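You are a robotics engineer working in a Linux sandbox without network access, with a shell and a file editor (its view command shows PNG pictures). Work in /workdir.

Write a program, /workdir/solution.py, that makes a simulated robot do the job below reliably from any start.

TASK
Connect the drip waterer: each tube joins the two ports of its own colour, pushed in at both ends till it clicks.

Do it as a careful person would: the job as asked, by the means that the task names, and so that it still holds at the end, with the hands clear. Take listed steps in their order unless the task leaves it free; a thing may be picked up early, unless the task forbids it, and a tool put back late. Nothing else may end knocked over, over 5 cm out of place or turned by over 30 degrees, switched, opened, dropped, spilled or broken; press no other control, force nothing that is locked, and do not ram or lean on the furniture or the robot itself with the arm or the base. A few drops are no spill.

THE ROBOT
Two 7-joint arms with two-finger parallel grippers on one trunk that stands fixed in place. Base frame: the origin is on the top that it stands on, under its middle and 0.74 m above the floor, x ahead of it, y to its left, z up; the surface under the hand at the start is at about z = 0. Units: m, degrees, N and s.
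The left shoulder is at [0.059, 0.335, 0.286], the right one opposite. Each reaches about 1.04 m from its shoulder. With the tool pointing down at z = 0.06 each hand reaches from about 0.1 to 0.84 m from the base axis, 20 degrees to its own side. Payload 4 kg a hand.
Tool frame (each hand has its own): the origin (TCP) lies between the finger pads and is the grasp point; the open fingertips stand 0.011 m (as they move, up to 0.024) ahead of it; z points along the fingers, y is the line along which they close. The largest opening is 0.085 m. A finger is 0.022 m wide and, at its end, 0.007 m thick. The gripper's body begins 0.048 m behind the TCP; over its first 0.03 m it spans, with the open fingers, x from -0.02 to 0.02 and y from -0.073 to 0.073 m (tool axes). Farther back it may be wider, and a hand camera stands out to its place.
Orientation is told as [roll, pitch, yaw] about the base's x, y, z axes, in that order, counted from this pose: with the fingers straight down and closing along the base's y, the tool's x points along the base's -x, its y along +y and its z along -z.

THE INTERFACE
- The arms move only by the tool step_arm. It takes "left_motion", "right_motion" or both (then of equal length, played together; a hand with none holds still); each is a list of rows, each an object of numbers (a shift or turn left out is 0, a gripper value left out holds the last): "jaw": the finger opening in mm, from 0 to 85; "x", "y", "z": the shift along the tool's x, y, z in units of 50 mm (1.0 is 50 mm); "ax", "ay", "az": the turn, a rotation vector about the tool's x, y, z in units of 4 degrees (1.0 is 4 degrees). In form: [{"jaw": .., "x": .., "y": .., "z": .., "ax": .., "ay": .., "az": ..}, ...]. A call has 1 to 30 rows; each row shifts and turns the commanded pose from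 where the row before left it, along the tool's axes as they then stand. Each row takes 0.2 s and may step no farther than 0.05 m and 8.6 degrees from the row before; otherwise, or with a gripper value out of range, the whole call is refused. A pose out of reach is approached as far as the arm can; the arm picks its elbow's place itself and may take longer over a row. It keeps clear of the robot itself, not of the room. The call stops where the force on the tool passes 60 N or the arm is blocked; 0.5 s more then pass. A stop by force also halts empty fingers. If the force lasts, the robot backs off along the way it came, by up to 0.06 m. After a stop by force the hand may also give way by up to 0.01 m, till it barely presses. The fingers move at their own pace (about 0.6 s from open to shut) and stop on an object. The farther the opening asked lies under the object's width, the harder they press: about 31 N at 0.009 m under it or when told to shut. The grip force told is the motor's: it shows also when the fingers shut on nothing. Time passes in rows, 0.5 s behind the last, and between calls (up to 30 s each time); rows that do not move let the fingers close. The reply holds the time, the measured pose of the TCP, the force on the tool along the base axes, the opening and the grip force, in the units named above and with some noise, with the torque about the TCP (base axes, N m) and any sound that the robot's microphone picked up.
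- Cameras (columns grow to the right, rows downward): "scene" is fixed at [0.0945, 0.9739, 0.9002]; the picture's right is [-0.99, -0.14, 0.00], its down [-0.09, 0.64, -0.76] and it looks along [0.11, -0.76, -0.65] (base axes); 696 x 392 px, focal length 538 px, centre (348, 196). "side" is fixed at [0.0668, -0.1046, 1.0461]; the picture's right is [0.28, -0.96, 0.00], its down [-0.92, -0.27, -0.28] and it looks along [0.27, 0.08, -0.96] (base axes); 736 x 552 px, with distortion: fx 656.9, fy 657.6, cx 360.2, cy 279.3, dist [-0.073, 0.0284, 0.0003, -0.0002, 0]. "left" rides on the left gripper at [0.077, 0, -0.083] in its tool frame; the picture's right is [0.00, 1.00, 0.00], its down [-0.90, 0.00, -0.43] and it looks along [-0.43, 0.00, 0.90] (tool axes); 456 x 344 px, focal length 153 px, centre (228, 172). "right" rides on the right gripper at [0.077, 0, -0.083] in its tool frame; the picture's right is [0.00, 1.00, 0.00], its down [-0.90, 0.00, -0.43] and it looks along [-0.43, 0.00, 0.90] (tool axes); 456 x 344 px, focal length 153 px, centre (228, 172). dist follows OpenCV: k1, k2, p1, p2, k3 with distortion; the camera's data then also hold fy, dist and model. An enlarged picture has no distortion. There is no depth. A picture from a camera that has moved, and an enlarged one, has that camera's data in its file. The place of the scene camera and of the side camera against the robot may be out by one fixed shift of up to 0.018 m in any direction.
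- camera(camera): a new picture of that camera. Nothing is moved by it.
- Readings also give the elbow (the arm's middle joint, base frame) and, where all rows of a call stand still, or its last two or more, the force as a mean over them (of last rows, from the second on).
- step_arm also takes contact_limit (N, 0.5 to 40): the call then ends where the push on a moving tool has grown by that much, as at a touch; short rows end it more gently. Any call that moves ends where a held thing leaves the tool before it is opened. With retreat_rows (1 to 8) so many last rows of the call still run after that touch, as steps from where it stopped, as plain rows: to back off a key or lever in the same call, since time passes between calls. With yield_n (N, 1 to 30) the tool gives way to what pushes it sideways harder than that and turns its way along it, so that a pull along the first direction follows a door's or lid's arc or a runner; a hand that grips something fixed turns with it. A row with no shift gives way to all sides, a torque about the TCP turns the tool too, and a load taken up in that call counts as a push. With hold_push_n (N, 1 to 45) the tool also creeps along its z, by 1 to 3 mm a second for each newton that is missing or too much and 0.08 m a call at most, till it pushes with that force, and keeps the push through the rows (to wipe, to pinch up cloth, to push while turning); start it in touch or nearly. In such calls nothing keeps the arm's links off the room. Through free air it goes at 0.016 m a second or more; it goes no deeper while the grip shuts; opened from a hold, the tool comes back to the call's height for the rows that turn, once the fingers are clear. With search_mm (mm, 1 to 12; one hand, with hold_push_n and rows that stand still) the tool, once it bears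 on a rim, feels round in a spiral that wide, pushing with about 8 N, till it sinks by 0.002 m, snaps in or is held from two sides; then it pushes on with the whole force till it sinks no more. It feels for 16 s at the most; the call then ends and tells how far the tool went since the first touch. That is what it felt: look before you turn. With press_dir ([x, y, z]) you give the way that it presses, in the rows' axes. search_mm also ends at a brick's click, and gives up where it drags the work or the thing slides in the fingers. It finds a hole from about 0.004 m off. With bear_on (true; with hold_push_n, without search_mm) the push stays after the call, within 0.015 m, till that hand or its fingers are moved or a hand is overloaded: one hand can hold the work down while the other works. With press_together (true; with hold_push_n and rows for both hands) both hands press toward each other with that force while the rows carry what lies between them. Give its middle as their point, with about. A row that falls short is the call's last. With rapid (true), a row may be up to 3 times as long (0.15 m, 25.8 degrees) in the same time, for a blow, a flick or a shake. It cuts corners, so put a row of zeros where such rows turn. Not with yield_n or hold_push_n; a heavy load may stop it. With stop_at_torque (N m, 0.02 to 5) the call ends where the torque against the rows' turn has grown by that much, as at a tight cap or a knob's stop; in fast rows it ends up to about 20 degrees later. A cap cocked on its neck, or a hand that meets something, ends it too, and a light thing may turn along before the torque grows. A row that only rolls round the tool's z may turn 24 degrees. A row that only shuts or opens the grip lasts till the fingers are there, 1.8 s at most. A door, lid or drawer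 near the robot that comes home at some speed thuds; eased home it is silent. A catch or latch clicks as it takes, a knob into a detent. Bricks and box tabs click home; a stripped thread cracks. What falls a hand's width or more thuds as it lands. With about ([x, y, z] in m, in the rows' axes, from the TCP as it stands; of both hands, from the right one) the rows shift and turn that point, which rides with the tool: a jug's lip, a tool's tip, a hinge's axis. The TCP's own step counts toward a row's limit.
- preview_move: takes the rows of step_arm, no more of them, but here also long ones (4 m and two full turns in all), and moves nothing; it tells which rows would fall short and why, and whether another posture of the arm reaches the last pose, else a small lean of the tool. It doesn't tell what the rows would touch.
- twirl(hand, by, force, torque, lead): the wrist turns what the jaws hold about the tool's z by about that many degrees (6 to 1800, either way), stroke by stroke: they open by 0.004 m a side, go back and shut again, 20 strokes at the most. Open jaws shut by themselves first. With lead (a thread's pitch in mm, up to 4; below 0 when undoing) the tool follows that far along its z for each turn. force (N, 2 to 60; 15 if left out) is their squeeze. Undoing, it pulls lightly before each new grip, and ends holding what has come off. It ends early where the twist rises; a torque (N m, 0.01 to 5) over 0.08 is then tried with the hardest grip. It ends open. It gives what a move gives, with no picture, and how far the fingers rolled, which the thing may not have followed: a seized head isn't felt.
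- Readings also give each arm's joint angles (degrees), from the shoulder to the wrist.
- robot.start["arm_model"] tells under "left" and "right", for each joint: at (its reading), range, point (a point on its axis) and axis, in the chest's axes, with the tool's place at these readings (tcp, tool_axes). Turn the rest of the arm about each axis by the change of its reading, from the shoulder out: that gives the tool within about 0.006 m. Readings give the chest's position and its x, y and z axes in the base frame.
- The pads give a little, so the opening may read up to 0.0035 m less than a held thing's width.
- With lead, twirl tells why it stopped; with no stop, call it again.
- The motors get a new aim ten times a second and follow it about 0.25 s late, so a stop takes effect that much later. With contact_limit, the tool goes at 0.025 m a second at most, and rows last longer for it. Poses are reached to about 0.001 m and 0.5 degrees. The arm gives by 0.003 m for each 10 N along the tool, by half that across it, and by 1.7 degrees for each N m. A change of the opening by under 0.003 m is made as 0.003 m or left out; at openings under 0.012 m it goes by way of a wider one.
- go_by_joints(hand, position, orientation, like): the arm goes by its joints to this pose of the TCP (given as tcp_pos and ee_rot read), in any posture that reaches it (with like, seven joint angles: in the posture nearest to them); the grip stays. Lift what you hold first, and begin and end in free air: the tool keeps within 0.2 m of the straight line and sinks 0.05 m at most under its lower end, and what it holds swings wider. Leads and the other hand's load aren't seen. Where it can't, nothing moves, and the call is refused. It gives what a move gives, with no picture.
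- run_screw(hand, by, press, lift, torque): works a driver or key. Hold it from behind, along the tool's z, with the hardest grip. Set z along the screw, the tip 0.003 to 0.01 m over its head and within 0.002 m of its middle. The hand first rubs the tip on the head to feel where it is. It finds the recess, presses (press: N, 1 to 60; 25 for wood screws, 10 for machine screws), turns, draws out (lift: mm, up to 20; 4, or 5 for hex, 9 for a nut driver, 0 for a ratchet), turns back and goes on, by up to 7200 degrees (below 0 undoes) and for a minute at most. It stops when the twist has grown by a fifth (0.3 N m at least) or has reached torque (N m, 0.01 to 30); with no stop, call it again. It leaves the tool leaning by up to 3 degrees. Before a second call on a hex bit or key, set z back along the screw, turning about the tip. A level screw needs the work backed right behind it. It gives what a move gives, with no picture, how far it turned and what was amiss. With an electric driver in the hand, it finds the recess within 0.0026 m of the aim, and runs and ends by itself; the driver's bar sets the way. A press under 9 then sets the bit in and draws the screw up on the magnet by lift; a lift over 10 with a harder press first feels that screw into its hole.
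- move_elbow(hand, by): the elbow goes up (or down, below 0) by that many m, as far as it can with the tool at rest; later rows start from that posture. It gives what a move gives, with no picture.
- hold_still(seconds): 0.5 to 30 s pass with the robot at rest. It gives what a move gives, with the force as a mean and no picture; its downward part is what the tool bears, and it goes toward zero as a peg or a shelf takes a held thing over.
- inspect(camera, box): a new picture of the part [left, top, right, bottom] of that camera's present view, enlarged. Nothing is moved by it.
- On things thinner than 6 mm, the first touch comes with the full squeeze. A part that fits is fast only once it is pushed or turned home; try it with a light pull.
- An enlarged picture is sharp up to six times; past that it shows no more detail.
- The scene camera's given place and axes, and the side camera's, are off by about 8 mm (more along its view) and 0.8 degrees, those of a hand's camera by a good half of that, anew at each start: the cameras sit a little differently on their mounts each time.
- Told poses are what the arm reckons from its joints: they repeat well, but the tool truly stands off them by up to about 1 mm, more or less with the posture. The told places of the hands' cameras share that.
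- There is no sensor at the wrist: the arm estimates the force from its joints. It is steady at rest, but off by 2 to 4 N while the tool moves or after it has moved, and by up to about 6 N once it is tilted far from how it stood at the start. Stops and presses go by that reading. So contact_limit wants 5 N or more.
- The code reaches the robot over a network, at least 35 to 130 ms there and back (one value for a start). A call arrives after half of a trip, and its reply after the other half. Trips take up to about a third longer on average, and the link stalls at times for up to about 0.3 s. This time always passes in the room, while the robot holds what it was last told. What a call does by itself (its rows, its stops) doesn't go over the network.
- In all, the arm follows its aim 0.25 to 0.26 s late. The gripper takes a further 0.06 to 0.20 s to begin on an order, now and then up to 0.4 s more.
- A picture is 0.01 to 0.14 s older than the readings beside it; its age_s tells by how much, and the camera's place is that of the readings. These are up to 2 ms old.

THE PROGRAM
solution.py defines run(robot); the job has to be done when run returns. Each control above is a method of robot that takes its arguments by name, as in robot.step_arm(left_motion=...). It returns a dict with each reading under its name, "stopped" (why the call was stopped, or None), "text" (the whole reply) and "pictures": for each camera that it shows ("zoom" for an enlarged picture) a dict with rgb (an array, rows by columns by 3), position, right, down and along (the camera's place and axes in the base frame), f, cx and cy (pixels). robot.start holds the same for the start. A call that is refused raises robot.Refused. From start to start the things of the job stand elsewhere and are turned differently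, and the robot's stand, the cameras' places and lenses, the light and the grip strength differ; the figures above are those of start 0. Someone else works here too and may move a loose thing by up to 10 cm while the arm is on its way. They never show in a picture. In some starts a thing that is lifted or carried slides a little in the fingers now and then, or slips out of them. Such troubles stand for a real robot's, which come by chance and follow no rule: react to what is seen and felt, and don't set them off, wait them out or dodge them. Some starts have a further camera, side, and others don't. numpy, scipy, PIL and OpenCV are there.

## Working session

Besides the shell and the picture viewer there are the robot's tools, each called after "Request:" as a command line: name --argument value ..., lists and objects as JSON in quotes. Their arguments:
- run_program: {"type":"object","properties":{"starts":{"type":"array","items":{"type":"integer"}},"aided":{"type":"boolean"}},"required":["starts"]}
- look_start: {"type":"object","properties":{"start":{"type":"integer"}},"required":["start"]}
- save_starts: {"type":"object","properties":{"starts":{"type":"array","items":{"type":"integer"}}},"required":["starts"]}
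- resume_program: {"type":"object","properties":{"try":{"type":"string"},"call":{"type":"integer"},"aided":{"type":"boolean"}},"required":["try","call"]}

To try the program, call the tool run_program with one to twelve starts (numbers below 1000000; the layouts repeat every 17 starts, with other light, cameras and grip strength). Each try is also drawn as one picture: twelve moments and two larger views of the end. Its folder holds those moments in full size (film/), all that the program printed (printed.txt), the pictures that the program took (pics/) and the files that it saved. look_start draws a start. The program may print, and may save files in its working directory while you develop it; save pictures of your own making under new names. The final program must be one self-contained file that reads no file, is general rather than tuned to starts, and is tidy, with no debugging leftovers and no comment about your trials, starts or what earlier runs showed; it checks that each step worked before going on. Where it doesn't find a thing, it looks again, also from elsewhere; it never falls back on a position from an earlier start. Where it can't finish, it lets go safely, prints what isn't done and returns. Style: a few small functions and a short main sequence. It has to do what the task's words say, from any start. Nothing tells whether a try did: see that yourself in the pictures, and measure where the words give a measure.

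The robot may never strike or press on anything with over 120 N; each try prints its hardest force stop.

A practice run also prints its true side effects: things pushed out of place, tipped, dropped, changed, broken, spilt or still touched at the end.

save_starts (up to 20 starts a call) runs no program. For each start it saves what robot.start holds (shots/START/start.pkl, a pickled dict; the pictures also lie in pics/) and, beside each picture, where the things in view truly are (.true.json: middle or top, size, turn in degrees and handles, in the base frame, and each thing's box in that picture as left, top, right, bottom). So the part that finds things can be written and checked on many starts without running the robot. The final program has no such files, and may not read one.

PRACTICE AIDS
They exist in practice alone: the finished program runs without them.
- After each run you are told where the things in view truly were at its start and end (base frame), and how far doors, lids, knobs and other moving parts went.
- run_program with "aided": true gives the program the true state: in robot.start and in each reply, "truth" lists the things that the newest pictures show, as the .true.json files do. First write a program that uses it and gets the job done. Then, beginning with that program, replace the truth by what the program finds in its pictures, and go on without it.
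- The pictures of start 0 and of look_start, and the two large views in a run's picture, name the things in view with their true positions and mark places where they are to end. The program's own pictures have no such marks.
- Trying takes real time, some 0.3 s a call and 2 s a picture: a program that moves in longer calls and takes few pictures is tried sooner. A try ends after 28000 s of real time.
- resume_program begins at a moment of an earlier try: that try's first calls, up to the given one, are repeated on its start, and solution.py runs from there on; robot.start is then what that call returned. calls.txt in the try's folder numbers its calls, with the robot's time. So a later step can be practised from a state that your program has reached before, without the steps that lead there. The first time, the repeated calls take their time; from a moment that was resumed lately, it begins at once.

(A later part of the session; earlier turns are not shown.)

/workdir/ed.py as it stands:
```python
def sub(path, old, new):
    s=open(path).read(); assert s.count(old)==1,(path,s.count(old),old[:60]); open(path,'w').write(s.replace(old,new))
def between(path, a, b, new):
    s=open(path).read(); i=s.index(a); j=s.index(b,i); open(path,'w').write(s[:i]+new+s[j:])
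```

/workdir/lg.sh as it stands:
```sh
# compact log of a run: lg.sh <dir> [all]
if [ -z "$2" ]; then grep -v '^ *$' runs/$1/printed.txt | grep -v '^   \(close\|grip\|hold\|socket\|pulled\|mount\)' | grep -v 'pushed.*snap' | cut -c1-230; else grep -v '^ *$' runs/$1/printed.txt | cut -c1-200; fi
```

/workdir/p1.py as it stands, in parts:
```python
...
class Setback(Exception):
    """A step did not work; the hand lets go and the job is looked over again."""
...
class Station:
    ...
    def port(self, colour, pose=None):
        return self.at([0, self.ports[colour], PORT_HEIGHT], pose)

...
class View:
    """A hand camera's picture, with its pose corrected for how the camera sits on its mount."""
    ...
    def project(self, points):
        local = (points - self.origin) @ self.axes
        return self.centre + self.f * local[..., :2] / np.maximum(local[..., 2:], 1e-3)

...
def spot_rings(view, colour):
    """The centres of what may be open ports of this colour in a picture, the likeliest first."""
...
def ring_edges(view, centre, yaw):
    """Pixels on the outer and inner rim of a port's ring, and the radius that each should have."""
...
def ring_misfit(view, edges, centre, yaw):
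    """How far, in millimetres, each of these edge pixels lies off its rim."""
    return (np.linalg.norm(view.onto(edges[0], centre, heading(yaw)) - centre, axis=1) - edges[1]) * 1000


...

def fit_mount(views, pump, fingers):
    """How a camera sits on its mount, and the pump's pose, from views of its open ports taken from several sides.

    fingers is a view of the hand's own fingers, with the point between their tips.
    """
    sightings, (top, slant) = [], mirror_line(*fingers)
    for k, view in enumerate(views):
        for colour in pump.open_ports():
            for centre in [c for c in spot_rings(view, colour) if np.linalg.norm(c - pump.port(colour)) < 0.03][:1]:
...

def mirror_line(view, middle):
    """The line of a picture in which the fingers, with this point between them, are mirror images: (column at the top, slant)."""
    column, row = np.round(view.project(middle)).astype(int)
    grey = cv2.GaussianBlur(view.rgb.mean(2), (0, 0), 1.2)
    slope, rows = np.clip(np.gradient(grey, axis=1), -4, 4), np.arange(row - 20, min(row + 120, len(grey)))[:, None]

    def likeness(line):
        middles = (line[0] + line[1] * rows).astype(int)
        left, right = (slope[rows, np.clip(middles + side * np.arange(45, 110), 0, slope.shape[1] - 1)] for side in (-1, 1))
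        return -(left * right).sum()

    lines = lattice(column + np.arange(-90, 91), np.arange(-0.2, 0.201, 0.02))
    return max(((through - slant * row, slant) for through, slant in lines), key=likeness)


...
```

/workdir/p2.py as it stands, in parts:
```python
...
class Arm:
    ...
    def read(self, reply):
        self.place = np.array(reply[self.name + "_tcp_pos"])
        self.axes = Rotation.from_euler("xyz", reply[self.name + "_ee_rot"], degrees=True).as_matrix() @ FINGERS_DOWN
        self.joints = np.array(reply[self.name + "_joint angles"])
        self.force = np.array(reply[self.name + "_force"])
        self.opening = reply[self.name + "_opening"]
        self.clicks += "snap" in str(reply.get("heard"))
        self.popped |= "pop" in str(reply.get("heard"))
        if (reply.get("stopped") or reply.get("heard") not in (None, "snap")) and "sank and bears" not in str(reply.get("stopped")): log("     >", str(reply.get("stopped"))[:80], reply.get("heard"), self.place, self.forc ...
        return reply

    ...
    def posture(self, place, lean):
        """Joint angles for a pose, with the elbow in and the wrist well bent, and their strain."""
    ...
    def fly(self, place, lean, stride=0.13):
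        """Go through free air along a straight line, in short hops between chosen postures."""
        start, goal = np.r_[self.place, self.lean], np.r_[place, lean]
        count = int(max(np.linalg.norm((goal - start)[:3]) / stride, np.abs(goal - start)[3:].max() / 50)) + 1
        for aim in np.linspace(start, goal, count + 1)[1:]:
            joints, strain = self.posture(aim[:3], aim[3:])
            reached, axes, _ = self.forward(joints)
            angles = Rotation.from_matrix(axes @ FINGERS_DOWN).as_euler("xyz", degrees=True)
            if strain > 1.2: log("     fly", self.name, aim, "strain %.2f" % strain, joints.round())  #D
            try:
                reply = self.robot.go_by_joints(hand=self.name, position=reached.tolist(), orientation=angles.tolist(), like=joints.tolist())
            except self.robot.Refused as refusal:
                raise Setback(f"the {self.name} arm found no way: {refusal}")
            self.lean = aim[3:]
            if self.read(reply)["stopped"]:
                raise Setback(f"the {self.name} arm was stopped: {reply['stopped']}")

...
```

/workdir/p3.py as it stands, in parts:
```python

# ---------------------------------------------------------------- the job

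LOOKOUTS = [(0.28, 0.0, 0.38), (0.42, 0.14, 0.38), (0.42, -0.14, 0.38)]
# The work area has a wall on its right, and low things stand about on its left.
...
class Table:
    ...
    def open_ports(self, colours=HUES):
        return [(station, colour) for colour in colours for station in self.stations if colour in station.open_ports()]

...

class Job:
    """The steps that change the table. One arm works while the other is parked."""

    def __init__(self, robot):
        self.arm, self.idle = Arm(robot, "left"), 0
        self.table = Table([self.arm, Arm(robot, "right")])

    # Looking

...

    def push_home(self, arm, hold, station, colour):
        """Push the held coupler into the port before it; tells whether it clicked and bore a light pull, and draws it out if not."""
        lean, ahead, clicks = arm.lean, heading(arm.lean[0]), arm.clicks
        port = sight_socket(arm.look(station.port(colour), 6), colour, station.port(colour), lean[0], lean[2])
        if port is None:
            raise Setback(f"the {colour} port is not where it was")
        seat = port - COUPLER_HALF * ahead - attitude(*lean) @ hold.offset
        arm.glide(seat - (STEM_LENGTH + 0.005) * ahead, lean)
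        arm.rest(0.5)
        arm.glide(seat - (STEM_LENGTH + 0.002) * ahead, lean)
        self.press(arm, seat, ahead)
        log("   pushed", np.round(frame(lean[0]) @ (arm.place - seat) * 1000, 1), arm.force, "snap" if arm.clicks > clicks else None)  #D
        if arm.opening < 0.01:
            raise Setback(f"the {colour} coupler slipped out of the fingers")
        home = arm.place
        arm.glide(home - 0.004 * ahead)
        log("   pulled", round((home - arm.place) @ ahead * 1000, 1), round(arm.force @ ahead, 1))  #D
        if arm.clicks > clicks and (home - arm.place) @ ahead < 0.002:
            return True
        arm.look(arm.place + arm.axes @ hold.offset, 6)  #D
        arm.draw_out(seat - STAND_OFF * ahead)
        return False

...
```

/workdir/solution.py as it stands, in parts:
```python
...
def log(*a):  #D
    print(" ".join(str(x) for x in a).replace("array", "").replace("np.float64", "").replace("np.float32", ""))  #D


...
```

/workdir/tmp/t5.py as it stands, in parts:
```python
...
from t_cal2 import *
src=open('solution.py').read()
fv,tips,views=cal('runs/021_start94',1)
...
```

```bash
cd /workdir; for s in 135 126 131 133; do echo == $s; sh lg.sh 039_start$s | grep -v '^   \(in\|full\) ' | sed -n '/SABOTAGE/,$p' | cut -c1-170; done
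```

```text
== 135
SABOTAGE right planter yellow 3 0.3 6.7 False
SABOTAGE right planter yellow 4 3.6 9.2 False
     > None pop [ 0.5482 -0.2084  0.0549] [ 1.5 -0.1 -0.1] 879.0
SABOTAGE right planter yellow 5 8.9 1.3 True
reseat blue pump right 16
     > None pop [ 0.4357 -0.0158  0.0554] [ 3.   0.1 -0.1] 913.9
reseat green pump left 16
     > None pop [ 0.436  -0.0949  0.0555] [-1.9 -1.   1.1] 971.9
reseat red pump right 16
     > None pop [ 0.4356 -0.0521  0.0553] [ 1.9 -0.1 -0.6] 1028.9
reseat white pump right 28
     > None pop [0.432  0.0219 0.0536] [2.2 0.  0.7] 1081.8
     > stopped in row 9 (right hand): the force on the tool changed by as much as was a None [0.4458 0.0223 0.0536] [ 1.7 -0.5 -0.5] 1095.9
reseat yellow pump left 16
     > None pop [ 0.436  -0.135   0.0551] [-1.4 -1.6  0.3] 1141.2
reseat white canister left 28
     > None pop [0.396  0.1452 0.0512] [-0.9 -2.3  1.1] 1191.8
     > stopped in row 8 (left hand): the force on the tool changed by as much as was as None [0.4055 0.1467 0.0519] [-4.  -1.2  2.1] 1210.0
reseat blue left planter left 16
     > None pop [0.5391 0.2844 0.0552] [-1.4 -2.   1.7] 1251.4
reseat green right planter right 10
     > None pop [ 0.5722 -0.2795  0.0535] [ 2.3 -0.9  0.8] 1312.5
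reseat yellow right planter right 16
connect red [0.2676 0.3449] to left planter left [84. 28.  8.]
Every tube has clicked home at both ends.
== 126
SABOTAGE right planter yellow 3 0.1 2.9 False
SABOTAGE right planter yellow 4 2.1 6.6 False
     > None pop [ 0.5259 -0.201   0.0561] [-1.3  1.7  0.7] 770.9
SABOTAGE right planter yellow 5 9.7 -1.4 True
reseat blue pump right 16
     > None pop [ 0.4375 -0.0156  0.0561] [-1.3  0.  -0.4] 806.8
reseat green pump left 16
     > None pop [ 0.4369 -0.0946  0.0563] [ 0.7 -1.5  0. ] 866.2
reseat red pump right 16
     > None pop [ 0.4365 -0.0514  0.0563] [-0.6 -0.3 -0.8] 926.3
reseat white pump right 28
     > None pop [0.4339 0.0222 0.0527] [-1.  -0.5 -1.2] 980.4
reseat yellow pump left 16
     > None pop [ 0.4374 -0.135   0.0551] [ 0.7 -0.4 -0.6] 1042.4
reseat white canister left 28
     > None pop [0.4081 0.1413 0.053 ] [-0.2 -1.6  0. ] 1094.6
reseat blue left planter left 10
     > None pop [0.466  0.2681 0.0553] [ 0.1 -0.5  0.4] 1149.4
reseat green right planter right 16
     > None pop [ 0.5067 -0.2752  0.0544] [-1.2  0.3  0.5] 1210.4
reseat yellow right planter right 10
   no plan for red [0.144  0.3141] 98 left planter left  None
   no plan for red [0.144  0.3141] 98 left planter right  None
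   rest at [0.26 0.28] 98 0.23
shift red [0.144  0.3141] 98 right [0.144  0.3141] [-262.   20.   15.] 22 0
Setback: the right arm found no way: it found no way there; nothing moved
   no plan for red [0.1441 0.3142] 97 left planter left crowded None
   no plan for red [0.1441 0.3142] 97 left planter right crowded None
   rest at [0.24 0.26] 97 0.23
shift red [0.1441 0.3142] 97 right [0.1632 0.2111] [-253.   10.    0.] 13 0
connect red [0.2318 0.263 ] to left planter left [101.  22.   8.]
Every tube has clicked home at both ends.
== 131
SABOTAGE right planter yellow 3 0.2 5.9 False
SABOTAGE right planter yellow 4 3.0 7.5 False
     > None pop [ 0.4633 -0.2578  0.0548] [-0.4 -0.2  1.5] 1038.2
SABOTAGE right planter yellow 5 8.8 -0.4 True
reseat blue pump right 16
     > None pop [ 0.4367 -0.0125  0.0555] [0.2 1.7 2.2] 1074.1
reseat green pump left 16
     > None pop [ 0.4363 -0.0945  0.056 ] [ 3.1  0.1 -0.7] 1136.5
reseat red pump right 16
     > None pop [ 0.4358 -0.0514  0.0565] [0.  1.  0.9] 1195.8
reseat white pump right 28
     > None pop [0.4324 0.025  0.0551] [0.  0.6 1.6] 1248.9
reseat yellow pump left 16
     > None pop [ 0.436  -0.1348  0.0562] [ 4.1 -0.7 -0.2] 1311.2
reseat white canister left 28
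     > None pop [0.4183 0.1592 0.0522] [ 3.6  0.4 -2.3] 1364.0
reseat blue left planter left 16
     > None pop [0.4607 0.2771 0.0562] [ 3.8  1.4 -2.1] 1420.9
     > stopped in row 8 (left hand): the force on the tool changed by as much as was as None [0.4728 0.279  0.0549] [-2.2  1.4  0. ] 1436.5
reseat green right planter right 16
     > None pop [ 0.4588 -0.336   0.0546] [1.7 0.8 1.6] 1486.0
reseat yellow right planter right 16
connect red [0.2448 0.4092] to left planter left [106.  22.   8.]
Every tube has clicked home at both ends.
== 133
SABOTAGE right planter yellow 3 0.2 3.6 False
SABOTAGE right planter yellow 4 3.0 5.6 False
     > None pop [ 0.4407 -0.235   0.054 ] [-1.2  2.9  1.1] 756.1
SABOTAGE right planter yellow 5 9.5 -1.1 True
reseat blue pump right 16
     > None pop [ 0.4379 -0.0148  0.0558] [1.1 0.7 0.3] 790.2
reseat green pump left 16
     > None pop [ 0.4373 -0.0944  0.0551] [-1.2  2.   1.5] 848.9
reseat white pump right 16
     > None pop [0.437  0.0252 0.0548] [1.  0.5 1.1] 906.1
reseat yellow pump left 16
     > None pop [ 0.4377 -0.134   0.0563] [-2.3  0.2  0.1] 965.1
reseat white canister left 28
     > None pop [0.4356 0.1529 0.0531] [-1.   1.8 -1.9] 1016.9
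reseat blue left planter left 16
     > None pop [0.4558 0.2671 0.0546] [-0.8  0.7  0.7] 1071.9
reseat red left planter left 16
     > None pop [0.4431 0.3377 0.055 ] [-0.6  0.8 -0.4] 1130.2
reseat green right planter right 16
     > None pop [ 0.4331 -0.3127  0.0539] [1.3 2.  0.4] 1192.6
reseat yellow right planter right 16
connect red [ 0.2582 -0.1263] to pump right [-101.   22.    0.]
Every tube has clicked home at both ends.
```

```bash
cd /workdir; cat > e1_tmp.py <<'EOF'
from ed import *
sub('p2.py','''            joints, strain = self.posture(aim[:3], aim[3:])
''','''            joints, _ = self.posture(aim[:3], aim[3:])
''')
sub('p2.py','''            if strain > 1.2: log("     fly", self.name, aim, "strain %.2f" % strain, joints.round())  #D
''','')
EOF
python e1_tmp.py; rm e1_tmp.py
cat > final.sh <<'EOF'
cat p1.py p2.py p3.py | grep -v '#D$' > solution.py
EOF
sh final.sh; python -c "exec(open('solution.py').read())"; wc solution.py; grep -n 'log(\|#D\|print(' solution.py
cat > t_lint.py <<'EOF'
import ast,re,collections
src=open('solution.py').read(); T=ast.parse(src)
words=collections.Counter(re.findall(r'[A-Za-z_]\w*',re.sub(r'""".*?"""|#.*?\n','\n',src,flags=re.S)))
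for n in ast.walk(T):
    if isinstance(n,(ast.FunctionDef,ast.ClassDef)) and words[n.name]<2: print('unused def',n.name)
    if isinstance(n,ast.FunctionDef):
        st={m.id for m in ast.walk(n) if isinstance(m,ast.Name) and isinstance(m.ctx,ast.Store)}|{a.arg for a in n.args.args}
        ld={m.id for m in ast.walk(n) if isinstance(m,ast.Name) and isinstance(m.ctx,ast.Load)}
        for v in st-ld-{'_'}: print('unused local',n.name,v)
        if n.end_lineno-n.lineno>26: print('long',n.name,n.end_lineno-n.lineno+1)
G={m.id for n in T.body if isinstance(n,ast.Assign) for m in ast.walk(n) if isinstance(m,ast.Name) and isinstance(m.ctx,ast.Store)}
print('unused globals',[g for g in G if words[g]<2])
A=collections.Counter((m.attr,type(m.ctx).__name__) for m in ast.walk(T) if isinstance(m,ast.Attribute))
print('write-only attrs',[a for a,c in A if c=='Store' and (a,'Load') not in A])
print('imports',[a.asname or a.name for n in T.body if isinstance(n,(ast.Import,ast.ImportFrom)) for a in n.names if words[a.asname or a.name]<2])
for i,l in enumerate(src.split('\n'),1):
    if len(l)>140: print('wide',i,len(l))
print(sum(isinstance(n,ast.FunctionDef) for n in ast.walk(T)),'functions')
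EOF
python t_lint.py
```

```text
 1305  8832 72187 solution.py
478:    coarse, fine = (cv2.GaussianBlur(np.log(view.rgb + 20), (0, 0), blur) for blur in (1.5, 1.0))
994:                    print(f"The {colour} tube has come out of the {station.name}.")
1288:        print("Setback:", setback)
1305:    print(f"Not done: {'; '.join(missing)}." if missing else "Every tube has clicked home at both ends.")
long fit_mount 28
unused def run
unused local clasp self
unused local check_hold self
unused local press self
unused globals []
write-only attrs ['joints', 'force']
imports []
wide 83 142
wide 137 144
wide 302 143
wide 523 144
wide 606 141
wide 742 145
wide 774 149
wide 791 146
wide 860 142
wide 870 146
wide 875 146
wide 892 154
wide 917 148
wide 921 146
wide 975 141
wide 1023 152
wide 1069 142
wide 1120 142
wide 1207 141
141 functions
```

```bash
cd /workdir; cp p1.py tmp/p1_039.py; cp p2.py tmp/p2_039.py; cp p3.py tmp/p3_039.py; cat > e1_tmp.py <<'EOF'
from ed import *
import re
# attributes that only the logs read
sub('p2.py','''        self.joints = np.array(reply[self.name + "_joint angles"])
        self.force = np.array(reply[self.name + "_force"])
''','''        self.force = np.array(reply[self.name + "_force"])  #D
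''')
# what one hand does with a coupler becomes plain functions
s=open('p3.py').read()
def cut(name, nxt):
    global s
    i=s.index('    def %s('%name); j=s.index('    def %s('%nxt, i); body=s[i:j]; s=s[:i]+s[j:]
    body='\n'.join(l[4:] if l.startswith('    ') else l for l in body.split('\n')).replace('(self, ','(',1)
    return body.rstrip()+'\n\n\n'
parts=cut('clasp','regrip')+cut('regrip','check_hold')+cut('check_hold','secure')+cut('secure','carry')+cut('press','push_home')+cut('push_home','plug')
s=s.replace('class Job:', '# ---------------------------------------------------------------- handling a coupler\n\n'+parts+'# ---------------------------------------------------------------- the job\n\nclass Job:')
s=re.sub(r'self\.(clasp|regrip|check_hold|secure|press|push_home)\(',r'\1(',s)
s=s.replace('# ---------------------------------------------------------------- the job\n\nLOOKOUTS','# ---------------------------------------------------------------- planning\n\nLOOKOUTS')
open('p3.py','w').write(s)
# smaller pieces and shorter lines
between('p1.py','def fit_mount(','def mirror_line(','''def sharp_rings(view, pump):
    """The rims of those open rings of the pump that show clearly in a view, as (colour, edges)."""
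    for colour in pump.open_ports():
        for centre in [c for c in spot_rings(view, colour) if np.linalg.norm(c - pump.port(colour)) < 0.03][:1]:
            for _ in range(3):
                edges = ring_edges(view, centre, pump.pose[2])
                centre = least_squares(lambda c: np.r_[ring_misfit(view, edges, c, pump.pose[2]), c - centre], centre,
                                       loss="soft_l1", f_scale=0.3, x_scale=0.001).x
            if len(edges[1]) > 50:
                yield colour, edges


def fit_mount(views, pump, fingers):
    """How a camera sits on its mount, and the pump's pose, from views of its open ports taken from several sides.

    fingers is a view of the hand's own fingers, with the point between their tips.
    """
    def misfit(x):
        mount, pose, slack = x[:6], x[6:9], x[9:].reshape(-1, 3)
        moved = [View(view.picture, mount) for view in views]
        rims = np.concatenate([ring_misfit(moved[k], edges, pump.port(c, pose) + slack[k], pose[2]) for k, c, edges in sightings])
        aside = View(fingers[0].picture, mount).project(fingers[1]) @ [1, -slant] - top
        return np.r_[rims / (1 + (rims / 0.6) ** 2) ** 0.25, aside * 3, mount[:3] * 200, mount[3:] * 100, slack.ravel() * 2000]

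    top, slant = mirror_line(*fingers)
    sightings = [(k, colour, edges) for k, view in enumerate(views) for colour, edges in sharp_rings(view, pump)]
    if len({k for k, _, _ in sightings}) < 4:
        raise Setback("the pump's rings were not seen from enough sides")
    scale = np.r_[[0.001] * 3, [0.005] * 3, 0.001, 0.001, 1, [0.001] * 3 * len(views)]
    x = least_squares(misfit, np.r_[np.zeros(6), pump.pose, np.zeros(3 * len(views))], x_scale=scale, xtol=1e-4, ftol=1e-4).x
    log("   mount", x[:9], len(sightings), np.abs(x[9:]).max())  #D
    return x[:6], x[6:9]


''')
EOF
python e1_tmp.py; rm e1_tmp.py; sh final.sh; python t_lint.py | grep -v wide; awk 'length>136 {print NR": "$0}' solution.py
```

```text
unused def run
unused globals []
write-only attrs []
imports []
142 functions
82:     lines = [rear, front, (rear[1], front[1]), (rear[2], front[2]), rim(-0.011, 0.0081, 112.5, 157.5), rim(-0.011, 0.0081, -157.5, -112.5),
83:              rim(-0.012, 0.007), rim(-0.02, 0.0039, -45, 45), rim(-0.02, 0.0039, 80, 125), rim(-0.02, 0.0039, -125, -80), rim(-0.008, 0.0081)]
137:     return [Station("pump", {"white": 0.08, "blue": 0.04, "red": 0.0, "green": -0.04, "yellow": -0.08}, [(0, 0.075, 0.104, 0.072)], fixed=True),
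153:     """The gains that undo a hand camera's dimness and its colour cast, judged by the bluish black gripper at the foot of its picture."""
207:         view.tints = {colour: np.minimum(cv2.morphologyEx(tube_map(self, [colour]), cv2.MORPH_CLOSE, disc), coloured) for colour in HUES}
285:         pose = max((np.r_[(centre - station.ports[colour] * heading(yaw + 90))[:2], yaw] for yaw in yaws), key=lambda p: len(fellows(p)))
302:     return plug_cover(view, station, colour) < 0.35 and any(np.linalg.norm(c - station.port(colour)) < 0.025 for c in spot_rings(view, colour))
386:         x = minimize(lambda x: -match(x), start, method="Nelder-Mead", options={"initial_simplex": simplex, "fatol": 2e-4, "xatol": 9}).x
391:         return (view.sample(view.tint(colour), end.centre - 0.002 * UP - line) - view.sample(view.tint(colour), end.centre + line)).mean()
526:     gripper = [(a * np.interp(z, depth, half_x), b * np.interp(z, depth, half_y), z) for z in np.arange(0.024, -0.2, -0.008) for a, b in border]
607:                 reply = self.robot.go_by_joints(hand=self.name, position=reached.tolist(), orientation=angles.tolist(), like=joints.tolist())
623:             rows.append(dict(zip(("x", "y", "z", "ax", "ay", "az"), (np.r_[axes.T @ shift / 0.05, np.degrees(turn) / 4] / count).tolist())))
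743:         return min([left, WORK_HALF_WIDTH + points[:, 1].min()] + [s.gap(points) for s in self.stations if s is not skip and s.pose is not None])
775:         return self.easiest(arm, [(abs(lean[1] - tilts[0]) / 40 + abs(lean[2]) / 20, [grip_place(point, lean, jaw, floor)], lean) for lean in leans])
792:         return self.easiest(arm, [(push_costs[lean[1]] + abs(lean[2]) / 20, [grip_place(end.centre, lean, COUPLER_JAW)], lean) for lean in leans])
826:             yield end.centre, end.yaw, COUPLER_JAW, 0 if self.is_free(end.centre, end.yaw, end.colour, COUPLER_JAW) else 1.7 * TUBE_RADIUS
861:         tether = np.linalg.norm([end.centre - anchor, station.port(end.colour) - anchor], axis=1).max() if end.colour in partner.joined else 1
871:                         options.append((distance + abs(turn) / 900 + abs(centre[0] - 0.34) / 2 + abs(centre[1]) / 4 + 3 * crowding, turn, centre))
876:             if (not crowded(self.view, others, centre, laid.yaw, COUPLER_RADIUS, COUPLER_JAW + 8) and self.trouble(grasp.arm, [place], lean) < 0.9
893:         outline = np.array([p for p in lattice(np.linspace(0, 0.13, 14), np.linspace(-0.08, 0.08, 17), [0.03]) if p[0] in (0, 0.13) or abs(p[1]) == 0.08])
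918:         options = [(self.service_cost(planter, pose) + abs(abs(pose[2] - planter.home[2]) - 14) / 50, pose) for pose in self.roomier_poses(planter)]
922:                 way = [(grip_place(planter.at(rim, p), lean, RIM_JAW, SOIL_HEIGHT - 0.001), lean) for p, lean in zip((planter.pose, pose), leans)]
937:     """Take a firm grip on a coupler that has just been set down, keeping it between the loosened fingers so that it can't spring away."""
1053:         for yaw, tilt, back, up in (0, 15, 0.12, 0.14), (-30, 15, 0.11, 0.11), (0, 0, 0.07, 0.12), (30, 15, 0.11, 0.11), (0, 35, 0.08, 0.07):
1101:         known = table.ends + [End(colour, s.port(colour) - COUPLER_HALF * heading(s.pose[2]), s.pose[2]) for s in table.stations for colour in s.joined]
1165:                 return station.port(colour) - (STAND_OFF + COUPLER_HALF) * heading(lean[0]) - attitude(*lean) @ hold.offset - 0.001 * UP, lean
1218:         """Move an end that can't be plugged in from where it lies. If it can, the hand then takes a new grip before the end springs away."""
1228:         """Draw out a coupler that may not be latched, and plug it in anew. If a doubtful one comes without a pop, it was the loose one."""
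```

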